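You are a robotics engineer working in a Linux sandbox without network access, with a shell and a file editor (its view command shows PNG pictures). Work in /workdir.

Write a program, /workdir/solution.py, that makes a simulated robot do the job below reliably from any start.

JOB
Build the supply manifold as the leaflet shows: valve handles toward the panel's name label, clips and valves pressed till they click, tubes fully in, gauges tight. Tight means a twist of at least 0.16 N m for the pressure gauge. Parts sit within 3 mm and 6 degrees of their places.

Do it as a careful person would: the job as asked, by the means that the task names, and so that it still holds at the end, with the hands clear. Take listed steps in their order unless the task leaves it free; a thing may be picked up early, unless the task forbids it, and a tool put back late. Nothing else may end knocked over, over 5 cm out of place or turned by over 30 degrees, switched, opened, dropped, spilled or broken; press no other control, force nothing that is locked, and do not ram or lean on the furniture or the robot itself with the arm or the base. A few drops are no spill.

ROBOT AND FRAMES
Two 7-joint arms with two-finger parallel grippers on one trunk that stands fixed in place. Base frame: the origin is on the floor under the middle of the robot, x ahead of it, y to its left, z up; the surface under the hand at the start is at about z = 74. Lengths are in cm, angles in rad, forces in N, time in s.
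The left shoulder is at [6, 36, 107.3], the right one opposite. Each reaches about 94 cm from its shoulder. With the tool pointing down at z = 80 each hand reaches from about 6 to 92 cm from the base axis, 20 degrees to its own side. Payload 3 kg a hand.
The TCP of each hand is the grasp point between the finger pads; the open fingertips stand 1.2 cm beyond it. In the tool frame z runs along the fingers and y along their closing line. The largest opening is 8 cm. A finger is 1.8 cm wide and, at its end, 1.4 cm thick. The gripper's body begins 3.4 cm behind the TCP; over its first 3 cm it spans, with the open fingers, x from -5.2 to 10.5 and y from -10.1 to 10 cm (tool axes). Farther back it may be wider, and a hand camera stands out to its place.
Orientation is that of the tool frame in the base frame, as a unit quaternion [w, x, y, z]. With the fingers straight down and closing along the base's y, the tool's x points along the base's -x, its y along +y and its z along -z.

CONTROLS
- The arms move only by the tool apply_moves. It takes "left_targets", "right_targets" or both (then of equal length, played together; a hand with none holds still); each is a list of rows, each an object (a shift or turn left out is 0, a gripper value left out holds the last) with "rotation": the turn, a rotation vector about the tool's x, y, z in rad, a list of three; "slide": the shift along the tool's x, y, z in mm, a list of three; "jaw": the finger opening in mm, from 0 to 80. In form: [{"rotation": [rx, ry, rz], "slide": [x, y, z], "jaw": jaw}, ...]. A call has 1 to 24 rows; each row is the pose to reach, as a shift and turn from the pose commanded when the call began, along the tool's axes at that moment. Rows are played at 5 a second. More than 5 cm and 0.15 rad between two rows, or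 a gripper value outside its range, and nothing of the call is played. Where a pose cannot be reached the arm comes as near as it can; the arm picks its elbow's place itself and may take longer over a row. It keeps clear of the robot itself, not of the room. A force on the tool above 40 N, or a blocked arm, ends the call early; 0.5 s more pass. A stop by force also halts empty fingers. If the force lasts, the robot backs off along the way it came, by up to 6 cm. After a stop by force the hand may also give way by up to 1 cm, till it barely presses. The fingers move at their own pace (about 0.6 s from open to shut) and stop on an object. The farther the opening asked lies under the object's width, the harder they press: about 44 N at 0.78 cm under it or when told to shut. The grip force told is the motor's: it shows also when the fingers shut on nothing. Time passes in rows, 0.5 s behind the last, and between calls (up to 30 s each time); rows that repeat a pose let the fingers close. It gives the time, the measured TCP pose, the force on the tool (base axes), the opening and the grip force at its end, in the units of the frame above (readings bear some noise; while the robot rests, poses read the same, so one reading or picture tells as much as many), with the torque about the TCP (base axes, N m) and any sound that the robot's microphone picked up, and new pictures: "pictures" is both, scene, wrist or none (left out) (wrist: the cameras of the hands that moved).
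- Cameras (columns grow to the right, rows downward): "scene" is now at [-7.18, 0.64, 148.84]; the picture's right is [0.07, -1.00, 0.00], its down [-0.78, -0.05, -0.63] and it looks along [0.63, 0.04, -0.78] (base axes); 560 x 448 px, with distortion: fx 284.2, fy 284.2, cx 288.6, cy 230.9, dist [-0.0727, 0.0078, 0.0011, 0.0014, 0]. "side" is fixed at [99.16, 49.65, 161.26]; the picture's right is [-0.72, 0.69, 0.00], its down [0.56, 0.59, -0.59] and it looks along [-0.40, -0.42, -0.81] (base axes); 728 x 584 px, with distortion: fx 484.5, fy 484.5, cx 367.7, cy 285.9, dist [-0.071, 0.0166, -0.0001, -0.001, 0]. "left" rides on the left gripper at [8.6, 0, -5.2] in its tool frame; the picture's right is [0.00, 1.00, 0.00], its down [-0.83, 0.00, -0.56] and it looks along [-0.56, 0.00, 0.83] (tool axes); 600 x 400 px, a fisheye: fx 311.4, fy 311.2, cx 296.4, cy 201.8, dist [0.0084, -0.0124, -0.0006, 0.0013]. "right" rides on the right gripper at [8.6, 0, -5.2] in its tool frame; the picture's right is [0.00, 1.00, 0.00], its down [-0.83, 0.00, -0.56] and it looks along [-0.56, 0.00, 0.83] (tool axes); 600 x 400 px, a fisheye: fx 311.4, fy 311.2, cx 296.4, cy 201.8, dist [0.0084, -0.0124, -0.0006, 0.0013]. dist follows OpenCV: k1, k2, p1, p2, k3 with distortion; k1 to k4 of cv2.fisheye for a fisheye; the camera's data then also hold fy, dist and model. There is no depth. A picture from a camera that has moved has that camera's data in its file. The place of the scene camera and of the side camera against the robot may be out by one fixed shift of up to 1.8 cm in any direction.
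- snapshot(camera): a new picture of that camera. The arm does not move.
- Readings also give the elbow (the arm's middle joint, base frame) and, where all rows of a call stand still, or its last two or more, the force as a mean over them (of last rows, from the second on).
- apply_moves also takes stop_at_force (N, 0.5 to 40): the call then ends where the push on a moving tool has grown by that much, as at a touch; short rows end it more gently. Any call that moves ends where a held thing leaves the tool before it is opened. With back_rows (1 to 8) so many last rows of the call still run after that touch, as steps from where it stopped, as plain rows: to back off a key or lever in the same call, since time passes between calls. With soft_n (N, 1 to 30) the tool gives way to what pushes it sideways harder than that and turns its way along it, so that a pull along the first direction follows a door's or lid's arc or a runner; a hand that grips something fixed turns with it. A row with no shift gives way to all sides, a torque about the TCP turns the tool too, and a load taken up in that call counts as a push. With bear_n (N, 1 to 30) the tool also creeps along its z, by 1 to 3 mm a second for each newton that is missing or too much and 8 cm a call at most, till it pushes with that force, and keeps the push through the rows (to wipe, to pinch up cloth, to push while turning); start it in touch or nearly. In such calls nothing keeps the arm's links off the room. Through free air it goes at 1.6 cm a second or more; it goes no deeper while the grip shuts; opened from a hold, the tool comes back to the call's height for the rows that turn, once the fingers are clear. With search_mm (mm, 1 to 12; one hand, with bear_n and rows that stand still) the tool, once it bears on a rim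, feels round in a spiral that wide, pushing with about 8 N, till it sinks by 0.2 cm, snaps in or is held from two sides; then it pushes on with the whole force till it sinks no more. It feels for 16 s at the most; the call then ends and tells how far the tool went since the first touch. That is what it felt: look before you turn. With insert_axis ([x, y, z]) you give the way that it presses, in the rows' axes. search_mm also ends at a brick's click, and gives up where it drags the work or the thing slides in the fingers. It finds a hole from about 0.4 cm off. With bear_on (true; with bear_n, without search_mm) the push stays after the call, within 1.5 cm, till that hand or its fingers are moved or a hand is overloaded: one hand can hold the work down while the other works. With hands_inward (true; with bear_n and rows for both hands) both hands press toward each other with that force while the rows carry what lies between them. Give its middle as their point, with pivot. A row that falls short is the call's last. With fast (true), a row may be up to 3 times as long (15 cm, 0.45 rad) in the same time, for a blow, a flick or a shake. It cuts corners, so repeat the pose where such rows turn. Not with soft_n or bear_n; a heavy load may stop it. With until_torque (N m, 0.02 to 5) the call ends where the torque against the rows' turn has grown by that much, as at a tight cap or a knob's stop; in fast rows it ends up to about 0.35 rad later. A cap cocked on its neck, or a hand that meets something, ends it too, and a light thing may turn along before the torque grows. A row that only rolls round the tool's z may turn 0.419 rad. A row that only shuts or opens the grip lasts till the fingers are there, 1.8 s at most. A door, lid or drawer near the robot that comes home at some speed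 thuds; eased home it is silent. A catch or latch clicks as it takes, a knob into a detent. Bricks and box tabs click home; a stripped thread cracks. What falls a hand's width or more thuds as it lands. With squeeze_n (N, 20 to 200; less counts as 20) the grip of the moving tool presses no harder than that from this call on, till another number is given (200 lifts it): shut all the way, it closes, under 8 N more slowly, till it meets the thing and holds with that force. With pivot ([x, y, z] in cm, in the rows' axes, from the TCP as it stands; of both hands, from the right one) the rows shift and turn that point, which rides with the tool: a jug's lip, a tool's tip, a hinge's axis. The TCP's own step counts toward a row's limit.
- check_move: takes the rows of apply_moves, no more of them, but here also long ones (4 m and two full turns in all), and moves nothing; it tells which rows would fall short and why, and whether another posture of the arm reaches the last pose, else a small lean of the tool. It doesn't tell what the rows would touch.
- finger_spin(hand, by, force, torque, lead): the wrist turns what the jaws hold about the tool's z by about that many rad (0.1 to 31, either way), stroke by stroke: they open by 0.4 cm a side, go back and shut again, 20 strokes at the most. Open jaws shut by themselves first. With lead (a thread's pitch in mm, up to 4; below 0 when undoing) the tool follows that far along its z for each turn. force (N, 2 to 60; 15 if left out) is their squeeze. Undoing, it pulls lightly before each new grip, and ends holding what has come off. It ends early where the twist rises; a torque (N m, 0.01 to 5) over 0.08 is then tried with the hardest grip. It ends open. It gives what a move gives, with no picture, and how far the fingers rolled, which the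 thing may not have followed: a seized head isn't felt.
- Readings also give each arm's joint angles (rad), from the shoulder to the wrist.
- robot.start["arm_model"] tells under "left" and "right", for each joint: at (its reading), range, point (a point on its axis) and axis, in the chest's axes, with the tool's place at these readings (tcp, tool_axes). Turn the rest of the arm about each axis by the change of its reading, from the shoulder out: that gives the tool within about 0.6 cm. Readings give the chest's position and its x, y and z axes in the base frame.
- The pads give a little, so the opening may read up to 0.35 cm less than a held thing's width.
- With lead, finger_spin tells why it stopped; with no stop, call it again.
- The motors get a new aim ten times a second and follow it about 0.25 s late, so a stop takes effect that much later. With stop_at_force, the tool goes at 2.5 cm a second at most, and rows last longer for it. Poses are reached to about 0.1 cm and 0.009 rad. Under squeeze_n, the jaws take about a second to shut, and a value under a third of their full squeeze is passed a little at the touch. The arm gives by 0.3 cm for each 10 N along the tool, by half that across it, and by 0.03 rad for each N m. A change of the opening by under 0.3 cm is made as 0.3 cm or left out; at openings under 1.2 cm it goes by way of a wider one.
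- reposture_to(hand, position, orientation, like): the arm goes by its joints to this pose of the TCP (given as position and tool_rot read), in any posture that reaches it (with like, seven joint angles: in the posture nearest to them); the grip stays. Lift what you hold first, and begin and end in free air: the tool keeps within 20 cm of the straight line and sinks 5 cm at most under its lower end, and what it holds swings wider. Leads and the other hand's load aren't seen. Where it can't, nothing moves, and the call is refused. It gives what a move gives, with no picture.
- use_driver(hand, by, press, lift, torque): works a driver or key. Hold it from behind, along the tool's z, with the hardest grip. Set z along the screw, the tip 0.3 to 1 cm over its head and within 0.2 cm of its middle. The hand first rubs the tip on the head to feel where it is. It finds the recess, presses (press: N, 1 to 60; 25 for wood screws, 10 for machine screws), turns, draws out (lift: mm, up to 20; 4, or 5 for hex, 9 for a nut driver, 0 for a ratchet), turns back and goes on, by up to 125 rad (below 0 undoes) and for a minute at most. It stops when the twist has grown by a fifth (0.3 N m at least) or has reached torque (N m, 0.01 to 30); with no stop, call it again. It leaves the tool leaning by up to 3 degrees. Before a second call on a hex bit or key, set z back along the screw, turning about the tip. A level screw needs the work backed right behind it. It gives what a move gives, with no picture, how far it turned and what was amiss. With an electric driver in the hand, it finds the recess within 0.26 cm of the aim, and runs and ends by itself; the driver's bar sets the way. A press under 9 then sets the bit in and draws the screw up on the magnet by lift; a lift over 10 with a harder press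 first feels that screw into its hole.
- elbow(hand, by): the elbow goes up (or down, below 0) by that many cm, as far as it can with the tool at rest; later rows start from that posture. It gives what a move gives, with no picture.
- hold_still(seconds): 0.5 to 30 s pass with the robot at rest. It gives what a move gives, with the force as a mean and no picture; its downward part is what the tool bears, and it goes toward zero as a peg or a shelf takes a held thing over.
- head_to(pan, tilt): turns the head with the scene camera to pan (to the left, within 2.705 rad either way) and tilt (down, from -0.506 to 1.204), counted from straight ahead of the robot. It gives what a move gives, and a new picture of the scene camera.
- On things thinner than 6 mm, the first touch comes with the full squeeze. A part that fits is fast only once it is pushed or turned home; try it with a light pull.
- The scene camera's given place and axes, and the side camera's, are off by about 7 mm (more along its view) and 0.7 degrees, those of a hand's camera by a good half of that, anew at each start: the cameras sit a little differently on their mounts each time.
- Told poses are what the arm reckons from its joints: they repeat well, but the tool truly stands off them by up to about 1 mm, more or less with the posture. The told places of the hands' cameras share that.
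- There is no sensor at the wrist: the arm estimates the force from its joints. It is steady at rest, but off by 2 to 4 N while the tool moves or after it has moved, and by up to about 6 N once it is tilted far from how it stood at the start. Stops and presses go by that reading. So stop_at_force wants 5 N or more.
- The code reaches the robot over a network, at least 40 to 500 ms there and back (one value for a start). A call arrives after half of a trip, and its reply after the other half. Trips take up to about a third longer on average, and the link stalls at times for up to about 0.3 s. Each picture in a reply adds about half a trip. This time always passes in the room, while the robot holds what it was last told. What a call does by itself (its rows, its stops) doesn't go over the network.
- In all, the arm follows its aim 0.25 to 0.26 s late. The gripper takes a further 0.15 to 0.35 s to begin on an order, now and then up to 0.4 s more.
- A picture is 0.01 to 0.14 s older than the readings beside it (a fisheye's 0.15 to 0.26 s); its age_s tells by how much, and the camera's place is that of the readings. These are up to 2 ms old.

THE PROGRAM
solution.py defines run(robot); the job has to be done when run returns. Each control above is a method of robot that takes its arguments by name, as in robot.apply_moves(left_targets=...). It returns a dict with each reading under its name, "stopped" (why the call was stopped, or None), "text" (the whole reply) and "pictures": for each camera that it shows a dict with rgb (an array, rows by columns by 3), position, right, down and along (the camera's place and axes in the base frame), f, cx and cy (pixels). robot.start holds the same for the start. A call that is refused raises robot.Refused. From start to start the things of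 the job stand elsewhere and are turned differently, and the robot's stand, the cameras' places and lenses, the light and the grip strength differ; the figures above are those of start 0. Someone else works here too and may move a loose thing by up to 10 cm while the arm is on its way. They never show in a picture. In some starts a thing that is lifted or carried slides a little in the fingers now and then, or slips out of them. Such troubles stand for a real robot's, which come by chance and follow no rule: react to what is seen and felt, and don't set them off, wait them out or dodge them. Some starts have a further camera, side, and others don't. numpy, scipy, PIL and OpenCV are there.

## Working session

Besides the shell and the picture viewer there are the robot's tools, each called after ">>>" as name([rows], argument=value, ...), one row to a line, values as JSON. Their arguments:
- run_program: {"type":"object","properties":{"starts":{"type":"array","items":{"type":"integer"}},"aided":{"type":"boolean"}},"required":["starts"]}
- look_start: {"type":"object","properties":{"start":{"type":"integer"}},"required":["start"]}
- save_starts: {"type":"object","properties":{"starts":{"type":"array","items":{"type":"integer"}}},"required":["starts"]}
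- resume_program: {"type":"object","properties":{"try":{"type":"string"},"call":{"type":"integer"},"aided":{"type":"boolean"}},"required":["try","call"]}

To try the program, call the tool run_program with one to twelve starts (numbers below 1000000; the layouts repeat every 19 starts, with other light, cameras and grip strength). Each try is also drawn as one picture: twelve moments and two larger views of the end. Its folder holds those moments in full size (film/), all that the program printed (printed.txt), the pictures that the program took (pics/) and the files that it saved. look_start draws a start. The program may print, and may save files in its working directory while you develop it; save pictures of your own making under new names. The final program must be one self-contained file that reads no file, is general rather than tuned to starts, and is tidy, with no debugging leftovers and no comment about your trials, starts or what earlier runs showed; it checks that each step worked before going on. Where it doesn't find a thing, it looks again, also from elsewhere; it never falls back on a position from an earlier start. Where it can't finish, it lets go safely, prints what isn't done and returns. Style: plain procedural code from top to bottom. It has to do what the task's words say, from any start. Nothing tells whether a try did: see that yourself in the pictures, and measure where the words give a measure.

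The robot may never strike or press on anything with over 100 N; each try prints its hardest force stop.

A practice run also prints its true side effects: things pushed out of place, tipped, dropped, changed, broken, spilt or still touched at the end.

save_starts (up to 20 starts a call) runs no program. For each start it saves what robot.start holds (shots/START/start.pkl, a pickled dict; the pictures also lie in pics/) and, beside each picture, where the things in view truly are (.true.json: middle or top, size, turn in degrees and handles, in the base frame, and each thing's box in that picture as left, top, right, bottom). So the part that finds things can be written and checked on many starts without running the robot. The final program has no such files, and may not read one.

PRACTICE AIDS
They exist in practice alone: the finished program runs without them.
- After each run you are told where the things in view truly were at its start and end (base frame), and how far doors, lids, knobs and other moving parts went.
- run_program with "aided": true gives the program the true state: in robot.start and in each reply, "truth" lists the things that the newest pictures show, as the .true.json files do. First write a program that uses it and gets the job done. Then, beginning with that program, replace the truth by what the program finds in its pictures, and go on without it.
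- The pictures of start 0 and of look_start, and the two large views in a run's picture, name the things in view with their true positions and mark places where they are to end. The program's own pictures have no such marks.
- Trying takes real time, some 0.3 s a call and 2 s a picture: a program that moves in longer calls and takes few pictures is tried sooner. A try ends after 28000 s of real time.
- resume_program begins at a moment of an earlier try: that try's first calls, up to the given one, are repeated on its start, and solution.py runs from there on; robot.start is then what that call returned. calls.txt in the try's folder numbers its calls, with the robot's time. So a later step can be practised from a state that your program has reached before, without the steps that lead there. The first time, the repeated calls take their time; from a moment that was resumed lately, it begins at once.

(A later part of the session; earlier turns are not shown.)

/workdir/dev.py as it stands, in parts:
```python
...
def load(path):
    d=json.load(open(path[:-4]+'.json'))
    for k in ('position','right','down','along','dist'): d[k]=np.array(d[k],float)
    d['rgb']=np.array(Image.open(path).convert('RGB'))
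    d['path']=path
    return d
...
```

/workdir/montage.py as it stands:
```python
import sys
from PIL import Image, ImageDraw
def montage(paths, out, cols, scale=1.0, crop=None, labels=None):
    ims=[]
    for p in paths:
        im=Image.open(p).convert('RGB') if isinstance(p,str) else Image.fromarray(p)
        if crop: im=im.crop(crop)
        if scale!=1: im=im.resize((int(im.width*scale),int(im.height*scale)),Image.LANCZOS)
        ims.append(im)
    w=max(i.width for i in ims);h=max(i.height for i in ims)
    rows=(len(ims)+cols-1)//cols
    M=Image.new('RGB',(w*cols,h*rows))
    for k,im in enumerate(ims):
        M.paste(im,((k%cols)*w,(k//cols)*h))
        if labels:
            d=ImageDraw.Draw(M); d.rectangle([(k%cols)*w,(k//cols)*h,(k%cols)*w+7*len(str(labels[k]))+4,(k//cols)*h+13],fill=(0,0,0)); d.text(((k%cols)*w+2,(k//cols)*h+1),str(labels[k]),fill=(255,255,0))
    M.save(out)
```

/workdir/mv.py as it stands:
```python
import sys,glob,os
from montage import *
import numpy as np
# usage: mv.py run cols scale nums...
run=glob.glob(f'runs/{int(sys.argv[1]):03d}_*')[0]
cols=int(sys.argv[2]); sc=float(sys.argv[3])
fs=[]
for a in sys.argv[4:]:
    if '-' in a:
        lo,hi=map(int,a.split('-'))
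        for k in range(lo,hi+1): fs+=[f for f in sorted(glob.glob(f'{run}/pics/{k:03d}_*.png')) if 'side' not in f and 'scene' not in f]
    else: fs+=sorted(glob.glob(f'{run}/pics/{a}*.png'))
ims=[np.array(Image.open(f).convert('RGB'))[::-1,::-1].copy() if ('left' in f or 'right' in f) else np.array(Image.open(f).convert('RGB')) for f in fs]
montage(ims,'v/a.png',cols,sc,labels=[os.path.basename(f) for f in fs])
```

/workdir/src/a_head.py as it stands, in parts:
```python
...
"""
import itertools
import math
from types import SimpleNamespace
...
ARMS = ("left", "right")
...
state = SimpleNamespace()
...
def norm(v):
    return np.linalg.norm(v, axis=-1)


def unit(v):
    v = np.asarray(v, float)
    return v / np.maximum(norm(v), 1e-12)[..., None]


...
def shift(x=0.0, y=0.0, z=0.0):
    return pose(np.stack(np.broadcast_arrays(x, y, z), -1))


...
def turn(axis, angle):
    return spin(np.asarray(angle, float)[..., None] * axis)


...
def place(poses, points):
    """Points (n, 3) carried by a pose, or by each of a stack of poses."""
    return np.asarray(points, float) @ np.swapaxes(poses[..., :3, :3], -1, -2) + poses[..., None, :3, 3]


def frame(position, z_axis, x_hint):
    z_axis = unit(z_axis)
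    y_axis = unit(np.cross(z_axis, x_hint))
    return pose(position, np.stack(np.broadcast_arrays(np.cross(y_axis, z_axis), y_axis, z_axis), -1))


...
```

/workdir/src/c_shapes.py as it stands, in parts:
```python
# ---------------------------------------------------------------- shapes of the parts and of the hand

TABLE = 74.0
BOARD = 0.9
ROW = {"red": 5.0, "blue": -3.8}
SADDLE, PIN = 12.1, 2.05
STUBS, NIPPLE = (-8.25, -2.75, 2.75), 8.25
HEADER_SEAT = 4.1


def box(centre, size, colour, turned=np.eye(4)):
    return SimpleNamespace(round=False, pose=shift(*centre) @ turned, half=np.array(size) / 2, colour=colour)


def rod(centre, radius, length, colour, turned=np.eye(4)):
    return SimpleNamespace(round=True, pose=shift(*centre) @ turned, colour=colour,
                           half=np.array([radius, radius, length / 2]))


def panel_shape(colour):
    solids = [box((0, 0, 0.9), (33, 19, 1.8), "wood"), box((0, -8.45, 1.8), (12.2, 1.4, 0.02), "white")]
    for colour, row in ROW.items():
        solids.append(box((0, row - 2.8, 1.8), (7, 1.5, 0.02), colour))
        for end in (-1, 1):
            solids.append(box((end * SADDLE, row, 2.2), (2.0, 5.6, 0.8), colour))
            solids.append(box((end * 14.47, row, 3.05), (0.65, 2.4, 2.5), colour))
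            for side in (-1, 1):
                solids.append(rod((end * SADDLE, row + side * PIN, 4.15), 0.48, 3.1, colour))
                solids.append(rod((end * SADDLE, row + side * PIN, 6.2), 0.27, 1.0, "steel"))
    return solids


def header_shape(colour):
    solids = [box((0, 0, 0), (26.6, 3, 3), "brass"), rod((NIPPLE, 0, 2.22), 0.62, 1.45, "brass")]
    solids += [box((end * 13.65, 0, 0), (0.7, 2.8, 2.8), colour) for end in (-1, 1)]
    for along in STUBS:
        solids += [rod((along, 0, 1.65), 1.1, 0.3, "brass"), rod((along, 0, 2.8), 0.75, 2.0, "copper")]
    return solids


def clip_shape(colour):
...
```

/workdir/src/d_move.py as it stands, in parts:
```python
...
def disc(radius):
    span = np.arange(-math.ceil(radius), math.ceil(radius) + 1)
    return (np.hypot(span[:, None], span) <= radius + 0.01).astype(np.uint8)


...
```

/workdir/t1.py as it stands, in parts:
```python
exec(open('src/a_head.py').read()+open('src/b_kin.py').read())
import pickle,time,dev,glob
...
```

```bash
cd /workdir; head -12 runs/012_start3/printed.txt | cut -c1-330; head -22 runs/012_start3/log.txt | cut -c1-330; python3 mv.py 12 3 0.9 1-199
```

```text
dict_keys(['stopped', 'text', 'clock', 'left_position', 'left_tool_rot', 'left_wrist_force', 'left_mean force', 'left_wrist_torque', 'left_opening', 'left_gripper_force', 'left_joint angles', 'left_elbow', 'right_position', 'right_tool_rot', 'right_wrist_force', 'right_mean force', 'right_wrist_torque', 'right_opening', 'right_g
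gripped: t=68.5 uvz=[-35.1   13.61   4.46] F=[-0.2, 1.72, -0.28] M=[-0.17, 0.09, 0.19] o=4.18 g=32.3 | left joints allow a turn about the tool's z of: [4.189, -2.618]
above: t=77.4 uvz=[ 8.32  4.99 11.86] F=[-0.5, 1.7, 0.1] M=[-0.17, 0.08, 0.08] o=4.18 g=32.3 | left joints allow a turn about the tool's z of: [3.142, -3.316]
down: t=80.3 uvz=[ 8.17  5.06 10.56] F=[-0.5, 2.4, -0.5] M=[-0.23, -0.05, 0.16] o=4.18 g=32.3 | left joints allow a turn about the tool's z of: [3.142, -3.316] / stopped in row 9 (left hand): the force on the tool changed by as much as was asked; the commanded pose now lies on the row's line, as far along as the tool got
bear8: t=82.6 uvz=[ 8.16  5.07 10.24] F=[-2.02, 5.59, 6.02] M=[0.0, -0.05, 0.08] o=4.18 g=31.8 | left joints allow a turn about the tool's z of: [3.142, -3.316]
spin: t=124.9 uvz=[ 7.98  5.03 10.24] F=[-0.69, 0.56, -1.43] M=[0.0, -0.05, -0.02] o=6.4 g=0.0 | fingers rolled: 12.008 / strokes: 5
{'stopped': None, 'clock': 124.9, 'fingers rolled': 12.008, 'strokes': 5}
spin: t=175.8 uvz=[ 7.93  4.99 10.09] F=[-0.68, 0.65, 1.23] M=[-0.03, -0.07, 0.14] o=6.29 g=0.0 | fingers rolled: 12.008 / strokes: 5
{'stopped': None, 'clock': 175.8, 'fingers rolled': 12.008, 'strokes': 5}
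gripped: t=191.8 uvz=[-37.14  -4.46   6.37] F=[-1.01, 1.81, -0.01] M=[-0.21, -0.01, 0.16] o=2.56 g=32.4 | left joints allow a turn about the tool's z of: [4.189, -2.967]
above: t=199.0 uvz=[ 2.69  5.   14.2 ] F=[-0.9, 1.6, -0.2] M=[-0.24, -0.04, 0.14] o=2.56 g=31.7 | left joints allow a turn about the tool's z of: [4.712, -1.92]
down: t=201.2 uvz=[ 2.77  5.   13.57] F=[-0.5, 1.4, 0.7] M=[-0.22, -0.04, 0.13] o=2.56 g=32.2 | left joints allow a turn about the tool's z of: [4.712, -1.92] / stopped in row 6 (left hand): the force on the tool changed by as much as was asked; the commanded pose now lies on the row's line, as far along as the tool got
55.5 hold_still left  {'seconds': 0.5} -> p=[63.09, 15.18, 81.19] F=[-13.2, 7.68, 27.99] M=[0.08, 0.12, 0.13] o=1.71 g=32.4 | 
58.6 apply_moves left 5 rows to [0. 0. 0.] [0. 0. 0.] jaw 26.0 {} -> p=[63.09, 15.19, 81.19] F=[-0.87, 1.25, 0.11] M=[0.0, -0.04, 0.15] o=2.6 g=0.1 | 
60.5 apply_moves left 6 rows to [  0.   0. -60.] [0. 0. 0.] jaw None {} -> p=[63.05, 15.1, 85.93] F=[-0.7, -0.3, -1.1] M=[-0.01, -0.04, 0.01] o=2.6 g=0.2 | 
61.5 apply_moves left 2 rows to [ -0.2   1.  -12.6] [0. 0. 0.] jaw None {} -> p=[63.14, 15.24, 87.25] F=[-1.0, 1.2, -0.6] M=[-0.11, -0.07, -0.11] o=2.6 g=0.1 | 
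64.3 apply_moves left 8 rows to [-85.1 228.8   7.4] [-0.  0. -0.] jaw 60.0 {} -> p=[71.76, 38.09, 86.4] F=[-2.4, 1.1, 0.1] M=[-0.06, -0.22, 0.0] o=6.0 g=0.0 | 
66.4 apply_moves left 7 rows to [ 0.4  0.6 79. ] [-0.01 -0.   -0.01] jaw 60.0 {} -> p=[71.71, 38.1, 78.45] F=[-0.2, 1.8, -0.4] M=[-0.18, 0.09, 0.2] o=6.0 g=0.2 | 
68.5 apply_moves left 5 rows to [0. 0. 0.] [0. 0. 0.] jaw 0.0 {} -> p=[71.71, 38.1, 78.46] F=[-0.2, 1.72, -0.28] M=[-0.17, 0.09, 0.19] o=4.18 g=32.3 | 
70.8 apply_moves left 8 rows to [   0.6    0.7 -120.4] [ 0.01 -0.    0.  ] jaw None {} -> p=[71.63, 38.16, 90.47] F=[-1.1, -0.3, -0.5] M=[0.12, -0.13, -0.14] o=4.18 g=31.6 | 
74.4 apply_moves left 14 rows to [  87.  -433.8  -22.1] [-0.    0.    1.57] jaw None {} -> p=[62.83, -5.25, 92.78] F=[0.5, 1.2, -0.6] M=[-0.07, 0.09, 0.02] o=4.18 g=32.6 | 
75.5 apply_moves left 2 rows to [ 0.   2.7 -0.7] [ 0. -0. -0.] jaw None {} -> p=[63.12, -5.2, 92.83] F=[-0.1, 1.1, -0.2] M=[-0.13, 0.03, 0.02] o=4.18 g=31.6 | 
77.4 apply_moves left 6 rows to [-0.6 -0.3 69.8] [ 0. -0. -0.] jaw None {} -> p=[63.09, -5.32, 85.86] F=[-0.5, 1.7, 0.1] M=[-0.17, 0.08, 0.08] o=4.18 g=32.3 | 
80.3 apply_moves left 13 rows to [ 0.7  0.1 25.1] [ 0. -0. -0.] jaw None {'stop_at_force': 6} -> p=[63.16, -5.17, 84.56] F=[-0.5, 2.4, -0.5] M=[-0.23, -0.05, 0.16] o=4.18 g=32.3 | stopped in row 9 (left hand): the force on the tool changed by as much as was asked; the commanded pose now lies on the row's line, as far along as th
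82.6 apply_moves left 8 rows to [0. 0. 0.] [0. 0. 0.] jaw None {'bear_n': 8} -> p=[63.17, -5.16, 84.24] F=[-2.02, 5.59, 6.02] M=[0.0, -0.05, 0.08] o=4.18 g=31.8 | 
124.9 finger_spin left  {'hand': 'left', 'by': 12, 'force': 30, 'torque': 0.25, 'lead': 1.5} -> p=[63.13, -4.98, 84.24] F=[-0.69, 0.56, -1.43] M=[0.0, -0.05, -0.02] o=6.4 g=0.0 | fingers rolled: 12.008 / strokes: 5
175.8 finger_spin left  {'hand': 'left', 'by': 12, 'force': 30, 'torque': 0.25, 'lead': 1.5} -> p=[63.09, -4.93, 84.09] F=[-0.68, 0.65, 1.23] M=[-0.03, -0.07, 0.14] o=6.29 g=0.0 | fingers rolled: 12.008 / strokes: 5
177.8 apply_moves left 5 rows to [0. 0. 0.] [0. 0. 0.] jaw 60.0 {} -> p=[63.09, -4.93, 84.09] F=[-0.7, 0.68, 1.32] M=[-0.03, -0.07, 0.14] o=5.99 g=0.0 | 
179.7 apply_moves left 6 rows to [  0.   0. -60.] [0. 0. 0.] jaw None {} -> p=[63.06, -4.91, 90.09] F=[-1.7, 1.3, -0.6] M=[-0.12, -0.18, 0.02] o=5.99 g=0.0 | 
183.9 apply_moves left 16 rows to [-152.5 -199.2    9. ] [ 0.08 -0.01 -1.82] jaw 40.0 {} -> p=[57.97, 19.68, 89.2] F=[0.3, 1.2, -0.7] M=[-0.02, -0.14, -0.01] o=3.97 g=0.1 | 
187.6 apply_moves left 15 rows to [191.2 -82.4  22.4] [-0.   -0.08 -1.7 ] jaw 40.0 {} -> p=[53.56, 40.16, 88.41] F=[-0.2, 0.4, 0.2] M=[0.0, -0.1, 0.22] o=3.97 g=0.1 | 
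189.7 apply_moves left 7 rows to [-0.4 -0.2 80.6] [ 0.    0.01 -0.  ] jaw 40.0 {} -> p=[53.64, 40.15, 80.37] F=[-0.9, 1.7, -0.1] M=[-0.06, 0.04, 0.17] o=3.97 g=0.0 | 
191.8 apply_moves left 5 rows to [0. 0. 0.] [0. 0. 0.] jaw 0.0 {} -> p=[53.64, 40.14, 80.37] F=[-1.01, 1.81, -0.01] M=[-0.21, -0.01, 0.16] o=2.56 g=32.4 | 
193.9 apply_moves left 7 rows to [ 9.000e-01  1.000e-01 -1.198e+02] [-0.   -0.01  0.  ] jaw None {} -> p=[53.6, 40.09, 92.35] F=[-1.0, -0.1, -3.2] M=[0.01, -0.15, -0.04] o=2.56 g=32.3 | 
```

View /workdir/v/a.png

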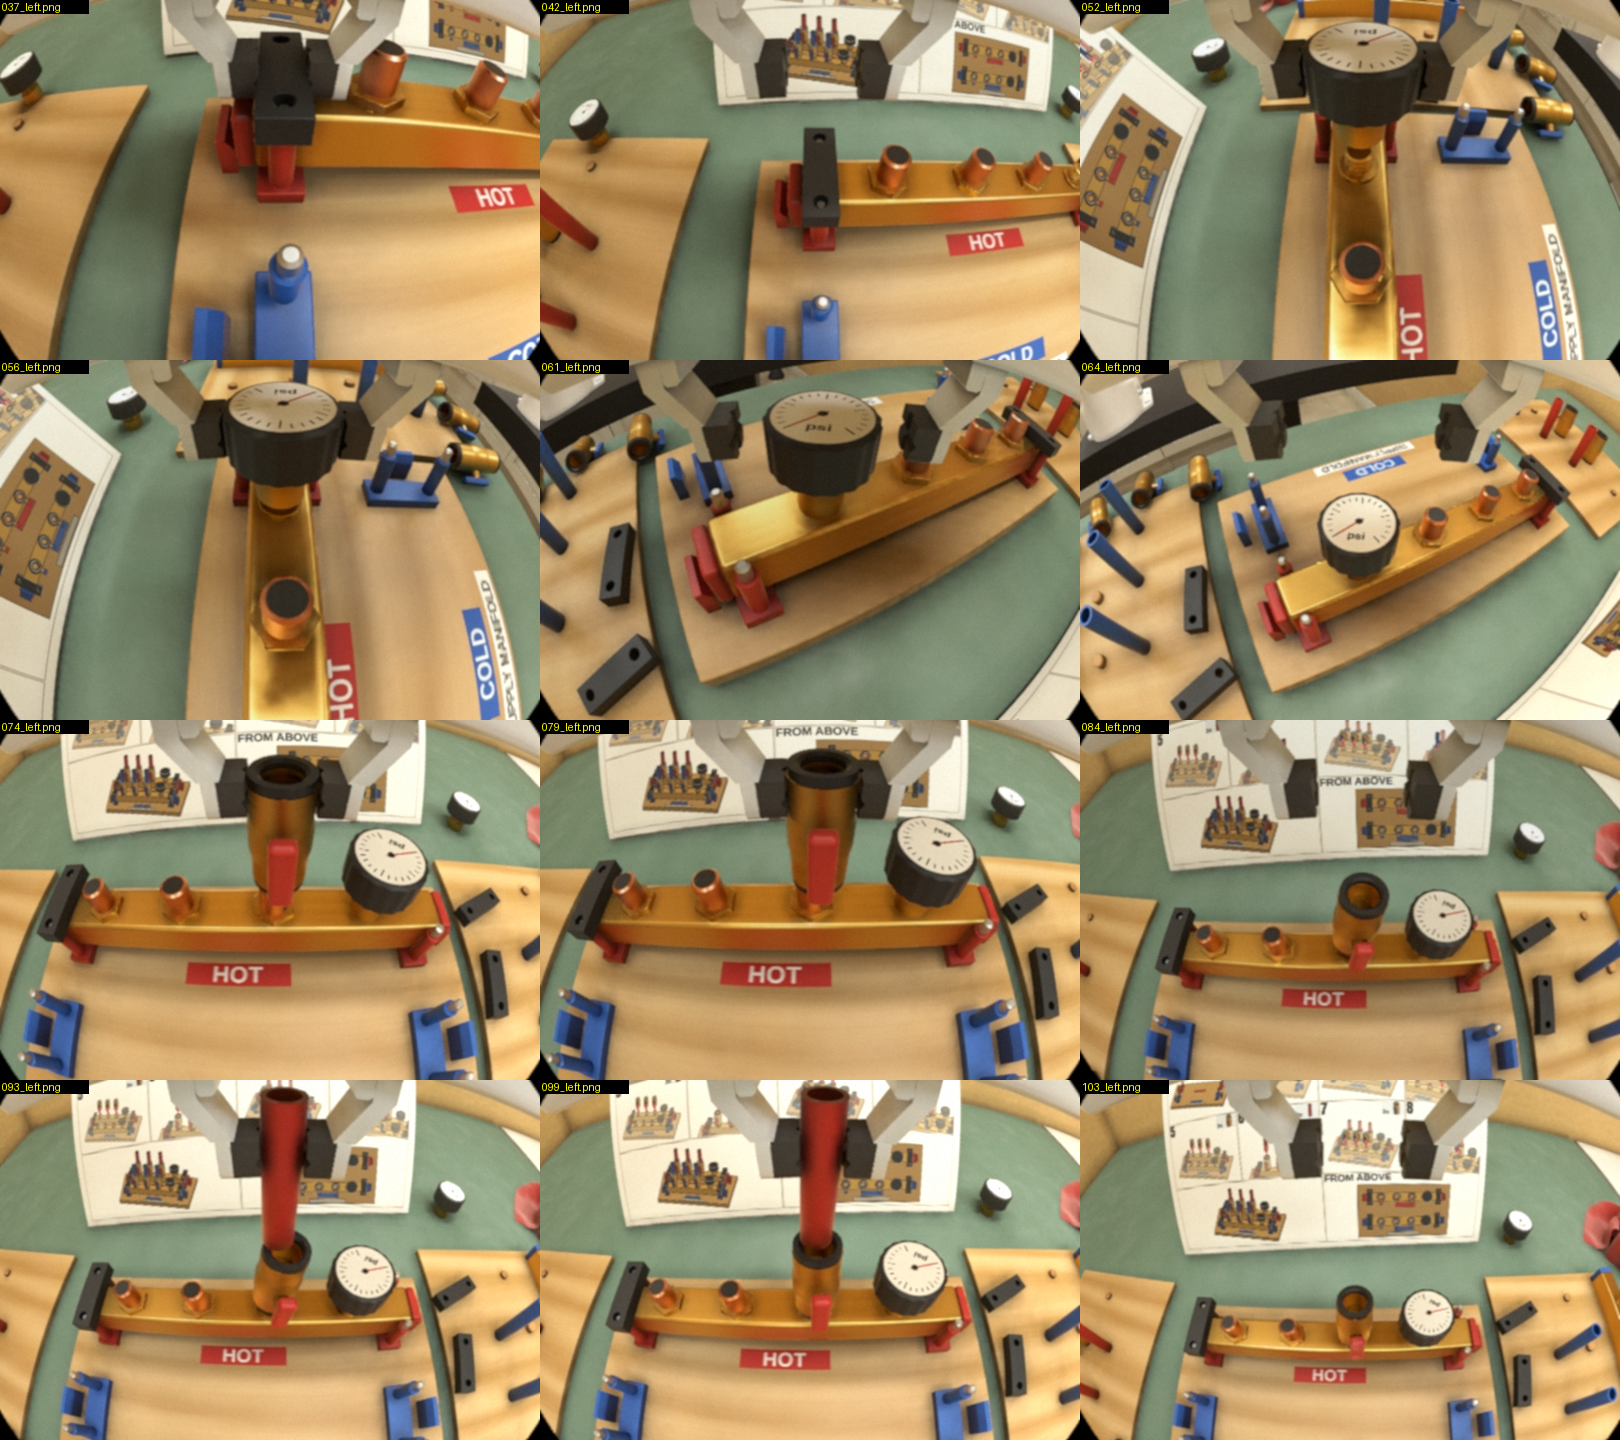

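```bash
cd /workdir
python3 - <<'E'
s=open('src/c_shapes.py').read()
new='''# ---------------------------------------------------------------- shapes of the parts and of the hand

COLOURS = ("green", "wood", "brass", "copper", "red", "blue", "black", "white", "other")
SOLID = np.dtype([("pose", float, (4, 4)), ("half", float, 3), ("round", bool), ("colour", int)])

TABLE = 74.0
BOARD, PANEL = 0.9, 1.8
ROW = {"red": 5.0, "blue": -3.8}
SADDLE, PIN = 12.1, 2.05
STUBS, NIPPLE = (-8.5, -3.0, 2.5), 8.0
HEADER_SEAT = 4.3


def box(centre, size, colour="other", turned=np.eye(4)):
    return shift(*centre) @ turned, np.array(size) / 2, False, COLOURS.index(colour)


def rod(centre, radius, length, colour="other", turned=np.eye(4)):
    return shift(*centre) @ turned, (radius, radius, length / 2), True, COLOURS.index(colour)


def panel_shape(colour):
    solids = [box((0, 0, PANEL / 2), (33, 19, PANEL), "wood"), box((0, -8.45, PANEL), (12.2, 1.4, 0.04), "white")]
    for colour, row in ROW.items():
        solids.append(box((0, row - 2.8, PANEL), (7, 1.5, 0.04), colour))
        for end in (-1, 1):
            solids.append(box((end * SADDLE, row, 2.3), (2.0, 5.6, 1.0), colour))
            solids.append(box((end * 14.47, row, 3.05), (0.65, 2.4, 2.5), colour))
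            for side in (-1, 1):
                solids.append(rod((end * SADDLE, row + side * PIN, 4.3), 0.48, 3.0, colour))
                solids.append(rod((end * SADDLE, row + side * PIN, 6.25), 0.27, 0.9))
    return solids


def board_shape(colour):
    return [box((0, 0, BOARD / 2), (31, 22, BOARD), "wood")]


def leaflet_shape(colour):
    return [box((0, 0, 15), (0.3, 42, 30), "white")]


def header_shape(colour):
    solids = [box((0, 0, 0), (26.6, 3, 3), "brass"), rod((NIPPLE, 0, 2.22), 0.62, 1.45, "brass")]
    solids += [box((end * 13.65, 0, 0), (0.7, 2.8, 2.8), colour) for end in (-1, 1)]
    for along in STUBS:
        solids += [rod((along, 0, 1.65), 1.1, 0.3, "brass"), rod((along, 0, 2.8), 0.75, 2.0, "copper"),
                   rod((along, 0, 3.8), 0.62, 0.04, "black")]
    return solids


def clip_shape(colour):
    return [box((0, 0, 0), (1.8, 5.8, 1.2), "black")]


def gauge_shape(colour):
    return [rod((0, 0, 1.05), 2.1, 2.1, "black"), rod((0, 0, 2.1), 1.85, 0.1, "white"),
            rod((0, 0, -1.08), 1.0, 2.15, "brass")]


def valve_shape(colour):
    return [rod((0, 0, 0), 1.3, 5.24, "brass"), rod((0, 0, 2.785), 1.2, 0.33, "black"),
            rod((0, 0, -2.785), 1.2, 0.33, "black"), rod((0, -1.7, 0), 0.35, 0.9, "brass", turn(X, math.pi / 2)),
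            box((0, -2.4, 0), (0.9, 0.7, 3.3), colour)]


def tube_shape(colour):
    return [rod((0, 0, 0), 0.8, 7.5, colour)]


SHAPES = {"panel": panel_shape, "board": board_shape, "leaflet": leaflet_shape, "header": header_shape,
          "clip": clip_shape, "gauge": gauge_shape, "valve": valve_shape, "tube": tube_shape}

PALM = np.array([box((0, 0, -4.9), (4.4, 20.6, 3.0)), box((0, 0, -9.0), (6.0, 20.8, 5.2)),
                 box((-4.0, 0, -6.5), (2.5, 3.4, 4.0)), box((9.3, 0, -6.4), (2.6, 2.6, 2.6), turned=turn(Y, -0.6)),
                 box((5.6, 0, -8.0), (7.0, 1.0, 1.0), turned=turn(Y, -0.4)), box((0, 0, -13.5), (6.4, 19, 4.4)),
                 rod((0, 0, -19), 4.6, 16)], SOLID)


def finger_shape(opening):
    solids = []
    for side in (-1, 1):
        solids += [box((0, side * (opening / 2 + 0.73), 0.3), (1.8, 1.46, 1.8)),
                   box((0, side * (opening / 2 + 1.4), -1.1), (2.0, 1.4, 1.0)),
                   box((0, side * (opening / 2 + 1.7), -2.5), (2.1, 1.9, 1.8))]
    return np.array(solids, SOLID)


def placed(where, solids, grown=0.0):
    solids = solids.copy()
    solids["pose"] = where @ solids["pose"]
    solids["half"] += grown
    return solids


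def surface(solids, spacing):
    """Points on the solids' surfaces, edges included."""
    points = []
    for solid in solids:
        half = solid["half"]
        ticks = [np.linspace(-reach, reach, 1 + math.ceil(2 * reach / spacing)) for reach in half]
        if solid["round"]:
            rings = [(half[0], z) for z in ticks[2]]
            rings += [(radius, end * half[2]) for radius in ticks[0][:-1] if radius >= 0 for end in (-1, 1)]
            own = np.array([(radius * math.cos(angle), radius * math.sin(angle), z) for radius, z in rings
                            for angle in np.linspace(0, 2 * math.pi, 2 + int(7 * radius / spacing))[:-1]])
        else:
            own = np.stack(np.meshgrid(*ticks), -1).reshape(-1, 3)
            own = own[(np.abs(own) > half - 1e-9).any(1)]
        points.append(place(solid["pose"], own))
    return np.concatenate(points)


def distance_to(solids, points):
    """Distance from points (..., 3) to the nearest solid; below 0 inside."""
    nearest = np.inf
    for solid in solids:
        own = (points - solid["pose"][:3, 3]) @ solid["pose"][:3, :3]
        if solid["round"]:
            beyond = np.stack([norm(own[..., :2]), np.abs(own[..., 2])], -1) - solid["half"][1:]
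        else:
            beyond = np.abs(own) - solid["half"]
        nearest = np.minimum(nearest, norm(np.maximum(beyond, 0)) + np.minimum(beyond.max(-1), 0))
    return nearest


def cast(solids, origins, rays):
    """For unit rays: the distance to the first solid that each meets, and its index (-1: none)."""
    origins = np.broadcast_to(origins, rays.shape)
    centres = solids["pose"][:, :3, 3]
    ahead = rays @ centres.T - (rays * origins).sum(1)[:, None]
    apart = (centres ** 2).sum(1) - 2 * origins @ centres.T + (origins ** 2).sum(1)[:, None] - ahead ** 2
    ray, index = np.nonzero(apart < (solids["half"] ** 2).sum(1))
    axes, half, is_round = solids["pose"][index, :3, :3], solids["half"][index], solids["round"][index]
    start = np.einsum("ni,nij->nj", origins[ray] - centres[index], axes)
    way = np.einsum("ni,nij->nj", rays[ray], axes) + 1e-12
    middle, reach = -start / way, half / np.abs(way)
    slope = (way[:, :2] ** 2).sum(1)
    closest = -(start[:, :2] * way[:, :2]).sum(1) / slope
    inside = (half[:, 0] ** 2 - ((start[:, :2] + closest[:, None] * way[:, :2]) ** 2).sum(1)) / slope
    middle[is_round, :2] = closest[is_round, None]
    reach[is_round, :2] = (np.sign(inside) * np.sqrt(np.abs(inside)))[is_round, None]
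    enter, leave = (middle - reach).max(1), (middle + reach).min(1)
    hits = np.nonzero((enter < leave) & (enter > 0))[0]
    hits = hits[np.argsort(-enter[hits])]
    depth, first = np.full(len(rays), np.inf), np.full(len(rays), -1)
    depth[ray[hits]], first[ray[hits]] = enter[hits], index[hits]
    return depth, first


def rims(solids, spacing):
    """Points on the solids' sharp edges, with the edge's direction, its two faces' normals and its solid."""
    found, owners = [], []
    for index, solid in enumerate(solids):
        half, own = solid["half"], []
        if solid["round"]:
            for angle in np.linspace(0, 2 * math.pi, max(12, int(6.3 * half[0] / spacing)), endpoint=False):
                out = math.cos(angle) * X + math.sin(angle) * Y
                own += [(half * (out + cap), np.cross(Z, out), out, cap) for cap in (Z, -Z)]
        else:
            for along, first, second in ((X, Y, Z), (Y, Z, X), (Z, X, Y)):
                count = round(2 * half @ along / spacing)
                for step, one, two in itertools.product(range(count), (first, -first), (second, -second)):
                    own.append((half * (along * ((2 * step + 1) / count - 1) + one + two), along, one, two))
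        own = np.reshape(own, (-1, 4, 3)) @ solid["pose"][:3, :3].T
        own[:, 0] += solid["pose"][:3, 3]
        found.append(own)
        owners += [index] * len(own)
    return np.concatenate(found), np.array(owners)


@functools.lru_cache(None)
def shape_of(kind, colour):
    solids = np.array(SHAPES[kind](colour), SOLID)
    size = (norm(solids["pose"][:, :3, 3]) + norm(solids["half"])).max()
    spacing = 0.25 if size < 8 else 0.5
    return dict(solids=solids, size=size, spacing=spacing, rims=rims(solids, spacing),
                dense=surface(solids, 0.18), points=surface(solids, 2 * spacing))


def new_thing(kind, colour, where):
    return SimpleNamespace(kind=kind, colour=colour, pose=where, fitted=False, **shape_of(kind, colour))


PALM_POINTS = np.concatenate([surface(PALM[:5], 0.8), surface(PALM[5:], 1.5)])


'''
open('src/c_shapes.py','w').write(new)
s=open('src/a_head.py').read()
s=s.replace("import itertools\n","import functools\nimport itertools\n")
open('src/a_head.py','w').write(s)
E
cat > lib.py <<'E'
"""dev: loads the solution's parts into this module"""
import glob as _g, os as _o
for _f in sorted(_g.glob('/workdir/src/[a-w]_*.py')):
    exec(compile(open(_f).read(),_f,'exec'))
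import json,pickle,glob,time,sys
from PIL import Image
from montage import montage
def load_pic(path):
    d=json.load(open(path[:-4]+'.json')); d['rgb']=np.array(Image.open(path).convert('RGB')); d['path']=path
    return d
def truth_of(n):
    for cam in ('scene','side','left','right'):
        p=f'/workdir/shots/{n%19}/pics/000_{cam}.true.json'
        if _o.path.exists(p):
            t=json.load(open(p))['things']
            if len(t)>=16: return t
    return json.load(open(f'/workdir/shots/{n%19}/pics/000_scene.true.json'))['things']
E
python3 - <<'E'
from lib import *
for n in range(19): print(n,len(truth_of(n)),end='; ')
print(json.load(open('runs/010_start0/pics/007_left.json')))
S=pickle.load(open('runs/010_start0/shots.pkl','rb')); print(len(S),S[0].keys())
E
```

```text
0 16; 1 16; 2 16; 3 16; 4 16; 5 16; 6 16; 7 16; 8 16; 9 16; 10 16; 11 16; 12 16; 13 16; 14 16; 15 16; 16 16; 17 16; 18 16; {'position': [34.94, 34.04, 116.08], 'right': [0.0023, 1.0, -0.0005], 'down': [0.9393, -0.002, 0.343], 'along': [0.343, -0.0012, -0.9393], 'f': 311.4, 'cx': 296.4, 'cy': 201.8, 'fy': 311.2, 'dist': [0.0084, -0.0124, -0.0006, 0.0013], 'model': 'fisheye', 'age_s': 0.181}
32 dict_keys(['position', 'right', 'down', 'along', 'f', 'cx', 'cy', 'fy', 'dist', 'model', 'age_s', 'arm', 'tag', 'tool', 'q', 'opening'])
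```

```bash
cd /workdir; cat > src/e_see.py <<'E'
# ---------------------------------------------------------------- pictures

def camera_pose(view):
    return view.told @ state.mount[view.camera]


def project(view, points, camera=None):
    """Pixel columns and rows of points in the base frame."""
    camera = camera_pose(view) if camera is None else camera
    x, y, z = np.moveaxis(((points - camera[:3, 3]) @ camera[:3, :3]).astype(np.float32), -1, 0)
    k = view.lens["dist"]
    if view.lens["model"] == "fisheye":
        radius = np.sqrt(x * x + y * y) + 1e-9
        angle = np.arctan2(radius, z)
        square = angle * angle
        scale = angle * (1 + square * (k[0] + square * (k[1] + square * (k[2] + square * k[3])))) / radius
    else:
        z = np.maximum(z, 1e-3)
        square = np.minimum((x * x + y * y) / (z * z), 2.0)
        scale = (1 + square * (k[0] + square * (k[1] + square * k[4]))) / z
    return view.lens["cx"] + view.lens["f"] * scale * x, view.lens["cy"] + view.lens["fy"] * scale * y


def sample(image, columns, rows):
    """The image's values at a two-dimensional array of places; 0 outside."""
    return cv2.remap(image, columns.astype(np.float32), rows.astype(np.float32), cv2.INTER_LINEAR)


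def pixel_rays(view, columns, rows):
    """Rays of a hand camera through pixels, in the camera's axes."""
    pixels = np.stack([columns, rows], -1)
    flat = (pixels - [view.lens["cx"], view.lens["cy"]]) / [view.lens["f"], view.lens["fy"]]
    angles = np.linspace(0, 1.4, 50)
    bent = angles * (1 + sum(k * angles ** (2 * power + 2) for power, k in enumerate(view.lens["dist"])))
    angle = np.interp(norm(flat), bent, angles)[..., None]
    return np.concatenate([unit(flat) * np.sin(angle), np.cos(angle)], -1)
E
cat > t4.py <<'E'
from lib import *
state.mount={k:np.eye(4) for k in ('left','right','scene')}
def mkview(p,cam):
    return SimpleNamespace(camera=cam,told=frame(p['position'],p['along'],p['right']),lens=p,rgb=p['rgb'])
def truth_things(n):
    out=[]
    for t in truth_of(n):
        c=np.array(t['centre']);R=turn(Z,math.radians(t['yaw']));name=t['name'];col=name.split()[0]
        if t['tilt']>2: continue
        if 'panel' in name: out.append(new_thing('panel',None,shift(c[0],c[1],74)@R))
        elif 'header' in name: out.append(new_thing('header',col,shift(c[0],c[1],c[2]-1.12)@R))
        elif 'tube' in name: out.append(new_thing('tube',col,shift(*c)@R))
        elif 'clip' in name: out.append(new_thing('clip',None,shift(*c)@R))
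        elif 'gauge' in name: out.append(new_thing('gauge',None,shift(*c)@R))
        elif 'valve' in name: out.append(new_thing('valve',col,shift(*c)@R@shift(y=0.65)))
    return out
if __name__=='__main__':
  data={}
  for d in sorted(glob.glob('shots/*')):
    n=int(d.split('/')[1]); th=truth_things(n)
    solids=np.concatenate([placed(t.pose,t.solids) for t in th])
    for cam in ARMS:
        v=mkview(load_pic(f'{d}/pics/000_{cam}.png'),cam); C=camera_pose(v)
        cols,rows=np.meshgrid(np.arange(600),np.arange(250))
        r=pixel_rays(v,cols,rows).reshape(-1,3)@C[:3,:3].T
        dep,i=cast(solids,C[:3,3],r)
        lab=np.where(i>=0,solids['colour'][i],-1).reshape(250,600)
        im=v.rgb[:250].astype(float)
        g=(im[...,1]>im[...,0]*1.08)&(im[...,1]>im[...,2]*1.0)
        ref=np.median(im[g],0)
        line=f'{n:4d} {cam[0]} green {ref.round().astype(int)} '
        for k,name in enumerate(COLOURS):
            m=cv2.erode((lab==k).astype(np.uint8),disc(4))>0
            if m.sum()>25: line+=f'{name} {np.median(im[m],0).round().astype(int)} '
        print(line)
E
python3 t4.py | cut -c1-200
```

```text
   0 l green [ 96 114  96] wood [185 151 101] red [151  54  39] blue [ 47  68 105] black [63 63 60] white [245 243 232] 
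   0 r green [80 89 74] wood [139 103  64] brass [117  73  25] red [113  29  21] blue [33 52 88] black [50 44 40] white [139 125 111] 
   1 l green [ 92 107  88] wood [183 145  92] brass [125  78  20] copper [88 76 49] red [140  72  48] blue [64 78 99] black [75 80 62] white [221 210 191] 
   1 r green [ 99 118 100] wood [163 128  81] brass [134  85  26] copper [134  66  21] red [126  45  34] blue [56 71 96] black [55 49 40] white [147 143 129] 
  10 l green [103 119 102] wood [205 165 118] brass [150  93  29] copper [148  68  21] red [162  57  42] blue [ 59  90 164] black [53 47 42] white [228 219 209] 
  10 r green [105 127 113] wood [173 139  93] brass [147 100  43] copper [185 100  39] red [132  40  32] blue [ 55  71 105] black [64 61 57] 
1003 l green [69 79 65] wood [145 114  74] brass [97 57 12] copper [118  64  33] red [106  33  20] blue [38 58 94] black [41 38 35] white [178 168 150] 
1003 r green [86 98 82] wood [164 124  80] brass [118  72  21] copper [106  48  12] red [146  43  35] blue [39 60 82] black [68 55 48] white [135 123 105] 
  11 l green [ 89 104  88] wood [192 154 103] brass [124  77  23] copper [132  74  40] red [156  70  53] blue [ 52  76 129] black [58 55 49] white [216 205 189] 
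  11 r green [101 117 101] wood [160 121  76] brass [140  88  31] copper [174  90  32] red [112  31  21] blue [ 50  65 103] white [187 173 156] 
  12 l green [ 91 101  85] wood [176 136  88] brass [139  83  26] copper [115  64  37] red [123  45  28] blue [45 63 96] black [68 64 62] white [157 146 132] 
  12 r green [118 134 110] wood [197 150  95] brass [165 103  37] copper [209 108  38] red [171  65  53] blue [ 60  77 114] black [29 28 23] 
  13 l green [100 118  99] wood [189 154 105] brass [137  83  22] copper [141  66  18] red [148  54  38] blue [ 64  85 135] white [232 222 202] 
  13 r green [103 123 110] wood [170 134  91] brass [116  70  30] red [142  41  33] blue [54 67 90] black [74 56 38] 
  14 l green [ 94 109  93] wood [180 143  96] brass [136  81  22] copper [137  61  16] red [152  52  37] blue [ 48  72 118] black [59 56 53] white [244 236 226] 
  14 r green [ 94 117 104] wood [144 114  74] brass [127  82  29] red [116  41  34] blue [ 55  70 109] black [38 36 34] white [202 198 192] 
  15 l green [75 89 76] wood [146 117  79] brass [109  67  16] copper [113  51  15] red [123  40  29] blue [41 60 97] black [42 40 37] white [196 189 176] 
  15 r green [ 88 106  93] wood [154 120  79] brass [127  83  31] copper [140  70  23] red [118  38  30] blue [45 60 90] black [56 54 52] 
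  16 l green [109 127 109] wood [200 159 106] red [159  54  43] blue [ 61  91 128] black [80 77 73] white [202 165 134] 
  16 r green [86 99 84] wood [153 115  75] brass [107  63  22] copper [114  56  17] red [118  41  31] blue [72 72 83] black [128  98  64] white [137 127 117] 
  17 l green [83 95 76] wood [164 128  83] brass [123  73  18] copper [124  56  14] red [119  43  28] blue [56 67 99] black [50 46 41] white [205 190 171] 
  17 r green [69 79 64] wood [127  94  57] brass [105  69  24] red [103  34  28] blue [22 22 36] 
  18 l green [68 83 71] wood [151 123  83] brass [88 52 12] red [115  40  30] blue [33 49 66] black [43 39 27] white [183 181 171] 
  18 r green [79 98 87] wood [139 113  75] brass [124  87  34] copper [111  65  45] red [103  33  26] blue [ 35  58 102] black [26 24 20] white [179 172 158] 
  19 l green [ 90 104  87] wood [181 143  93] red [138  59  42] blue [80 74 73] black [58 55 52] white [222 213 197] 
  19 r green [83 92 85] wood [141 102  70] brass [124  77  32] red [110  28  23] blue [33 48 89] black [42 35 34] white [163 146 144] 
   2 l green [ 96 110  90] wood [188 148  95] brass [133  81  26] red [136  44  29] blue [61 70 81] black [68 66 61] white [205 195 177] 
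   2 r green [82 94 80] wood [151 118  77] brass [114  74  24] copper [118  54  12] red [121  36  27] blue [50 63 94] black [41 36 33] white [143 135 122] 
  20 l green [82 92 75] wood [169 131  85] brass [122  73  19] red [134  48  34] blue [40 53 83] black [48 43 38] white [197 180 160] 
  20 r green [ 92 105  87] wood [154 116  72] brass [132  84  30] red [112  36  26] blue [66 67 86] black [88 67 39] white [184 161 132] 
  21 l green [83 96 80] wood [151 116  73] brass [111  66  16] red [128  38  26] blue [35 49 85] black [51 49 47] white [150 144 131] 
  21 r green [80 96 83] wood [131 101  65] brass [106  69  23] red [100  28  20] blue [36 55 90] black [33 32 29] white [126 121 110] 
  22 l green [81 91 74] wood [167 129  81] brass [100  55  11] copper [96 39  6] red [131  44  29] blue [ 54  72 113] black [48 36 22] white [192 174 150] 
  22 r green [ 96 115  98] wood [181 147  96] brass [141  91  29] copper [139  65  20] red [152  48  38] blue [ 59  78 124] black [40 37 30] white [208 206 190] 
   3 l green [110 124  98] wood [236 190 127] brass [154  97  29] copper [146  76  33] red [168  67  49] blue [ 82 110 168] black [73 65 47] white [241 239 226] 
   3 r green [121 137 111] wood [215 168 109] brass [164 108  38] copper [179  85  23] red [167  57  42] blue [ 75  84 113] black [68 62 55] white [228 215 192] 
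  38 l green [ 90 101  79] wood [180 140  89] brass [129  77  18] red [142  63  45] blue [60 68 75] black [54 50 43] white [222 204 178] 
  38 r green [ 87 100  82] wood [145 109  67] brass [134  88  34] red [111  32  24] blue [40 58 90] black [30 26 20] white [159 147 128] 
   4 l green [122 132 104] wood [215 160  99] brass [139  79  22] copper [146  64  20] red [149  49  28] blue [ 66  83 127] white [218 200 175] 
   4 r green [112 124 100] wood [187 139  85] brass [151  92  30] red [137  43  29] blue [68 73 90] 
  41 l green [103 119  98] wood [208 166 113] brass [146  90  27] copper [123  67  37] red [147  58  42] blue [ 74  91 123] black [68 62 55] white [227 216 202] 
  41 r green [102 126 109] wood [204 170 115] brass [149 104  41] red [166  57  49] blue [ 58  95 148] black [83 88 89] white [191 191 182] 
   5 l green [106 122 100] wood [201 160 103] brass [139  83  24] copper [145  68  16] red [148  55  35] blue [ 82  93 120] black [65 62 56] white [225 212 190] 
   5 r green [102 115  93] wood [187 142  87] red [139  46  33] blue [54 74 99] white [229 196 156] 
  57 l green [76 88 73] wood [147 115  76] red [111  44  34] blue [36 50 67] black [49 47 44] white [203 195 182] 
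  57 r green [80 95 82] wood [136 104  66] brass [117  77  27] copper [136  70  22] red [104  29  22] blue [36 56 87] black [40 37 33] white [137 131 119] 
   6 l green [ 94 109  91] wood [194 158 109] brass [138  86  26] copper [142  71  27] red [133  44  32] blue [ 52  82 151] black [59 56 54] white [223 216 203] 
   6 r green [ 91 108  92] wood [165 131  86] brass [140  98  42] red [131  43  36] blue [30 44 74] 
   7 l green [137 154 123] wood [215 162  96] brass [174 104  28] red [173  54  32] blue [231 187 128] black [76 69 62] 
   7 r green [103 121  93] wood [149 115  66] brass [152 103  38] red [110  34  22] blue [43 60 83] black [50 42 30] 
   8 l green [ 93 112 100] wood [186 153 112] brass [135  89  31] copper [148  74  25] red [142  52  43] blue [ 51  75 128] black [60 55 44] white [234 232 230] 
   8 r green [115 140 132] wood [185 150 107] brass [148  98  38] red [142  42  34] blue [ 56  75 135] black [41 38 38] white [180 179 180] 
   9 l green [ 83 102  90] wood [159 131  88] brass [122  77  21] red [99 31 21] blue [34 49 84] black [36 36 34] 
   9 r green [ 78 103  96] wood [124 107  76] brass [110  79  31] red [95 31 25] blue [34 54 98] black [30 32 32] white [118 127 127] 
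```

```bash
cd /workdir; cat >> src/e_see.py <<'E'


TABLE_GREEN = np.array([92.0, 107.0, 91.0])
SHADES = [("green", (42, 52, 42), (135, 156, 134)), ("wood", (98, 77, 49), (250, 205, 140)),
          ("wood", (110, 80, 47), (240, 185, 115)), ("brass", (52, 30, 6), (215, 138, 30)),
          ("brass", (75, 50, 16), (250, 185, 70)), ("copper", (85, 38, 10), (235, 120, 50)),
          ("red", (55, 13, 10), (225, 65, 55)), ("red", (110, 42, 33), (215, 90, 75)),
          ("blue", (14, 22, 42), (75, 120, 215)), ("blue", (45, 58, 85), (110, 140, 200)),
          ("black", (8, 8, 8), (80, 77, 73)), ("white", (125, 118, 107), (300, 290, 270))]


@functools.lru_cache(None)
def colour_table():
    """For each colour, in steps of 4, how much it looks like each material."""
    colours = np.stack(np.meshgrid(*[np.arange(2, 320, 4, dtype=np.float32)] * 3, indexing="ij"), -1).reshape(-1, 3)
    likeness = np.full((len(colours), len(COLOURS)), 1e-9, np.float32)
    likeness[:, -1] = 0.003
    for name, dark, bright in SHADES:
        span = np.subtract(bright, dark)
        nearest = dark + np.clip((colours - dark) @ span / (span @ span), 0, 1)[:, None] * span
        misfit = norm(colours - nearest) / (3 + 0.035 * norm(colours))
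        column = COLOURS.index(name)
        likeness[:, column] = np.maximum(likeness[:, column], (1 + misfit ** 2 / 4) ** -4)
    return np.round(255 * likeness / likeness.sum(1, keepdims=True)).astype(np.uint8)


def white_balance(pictures):
    """The gains that give the table its usual green."""
    pixels = np.concatenate([cv2.blur(rgb, (5, 5))[::4, ::4].reshape(-1, 3) for rgb in pictures]).astype(float)
    red, green, blue = pixels.T
    return TABLE_GREEN / np.median(pixels[(green > 1.04 * red) & (green > blue) & (green < 1.5 * red)], 0)


def read_colours(view):
    view.image = cv2.GaussianBlur(view.rgb.astype(np.float32), (0, 0), 0.7) * state.gain[view.camera].astype(np.float32)
    steps = np.minimum(view.image / 4, 79).astype(int)
    view.shares = colour_table()[steps @ [6400, 80, 1]]
E
cat > t5.py <<'E'
from t4 import *
PAL=np.array([(40,140,60),(235,205,160),(255,170,0),(255,0,255),(255,0,0),(0,60,255),(0,0,0),(255,255,255),(128,128,128)],float)
if __name__=='__main__':
  state.gain={}
  ims=[]
  for run,cam,picks in (('010_start0','left',[8,12]),('010_start12','right',[9]),('010_start7','left',[7]),('010_start17','right',[8]),('012_start3','left',[6])):
    fs=sorted(glob.glob(f'runs/{run}/pics/*_{cam}.png'))
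    vs=[mkview(load_pic(f),cam) for f in fs]
    state.gain[cam]=white_balance([v.rgb for v in vs])
    print(run,state.gain[cam].round(2),[white_balance([v.rgb])[1].round(2).item() for v in vs])
    for k in picks:
        v=vs[k]; read_colours(v)
        ims+=[v.rgb[::-1,::-1].copy(),(v.shares@PAL/255).clip(0,255).astype(np.uint8)[::-1,::-1].copy()]
  montage(ims,'v/a.png',4,0.85)
E
time python3 t5.py
```

```text
010_start0 [0.98 0.96 0.97] [0.97, 1.03, 1.1, 0.94, 0.94, 0.84, 0.87, 0.86, 0.86, 0.94, 0.92, 1.0, 1.07, 0.93, 1.11, 0.97, 1.14]
010_start12 [1.01 1.05 1.1 ] [0.86, 0.95, 1.06, 1.11, 1.06, 1.06, 1.18, 1.18, 1.13, 0.93, 1.08, 1.09, 1.03, 0.92, 1.06, 0.99]
010_start7 [0.89 0.94 1.  ] [0.77, 0.89, 1.05, 0.96, 0.91, 0.97, 0.96, 0.84, 0.82, 1.03, 1.01, 0.89, 1.1, 0.85]
010_start17 [1.31 1.35 1.42] [1.34, 1.29, 1.34, 1.65, 1.45, 1.11, 1.49, 1.45, 1.41, 1.15, 1.2, 1.3, 1.35, 1.14, 1.32, 1.45, 1.53]
012_start3 [0.75 0.78 0.83] [0.91, 0.85, 0.79, 0.82, 0.81, 0.7, 0.74, 0.78, 0.83, 0.71, 0.7, 0.71]
real	0m2.800s
user	0m3.287s
sys	0m0.145s
```

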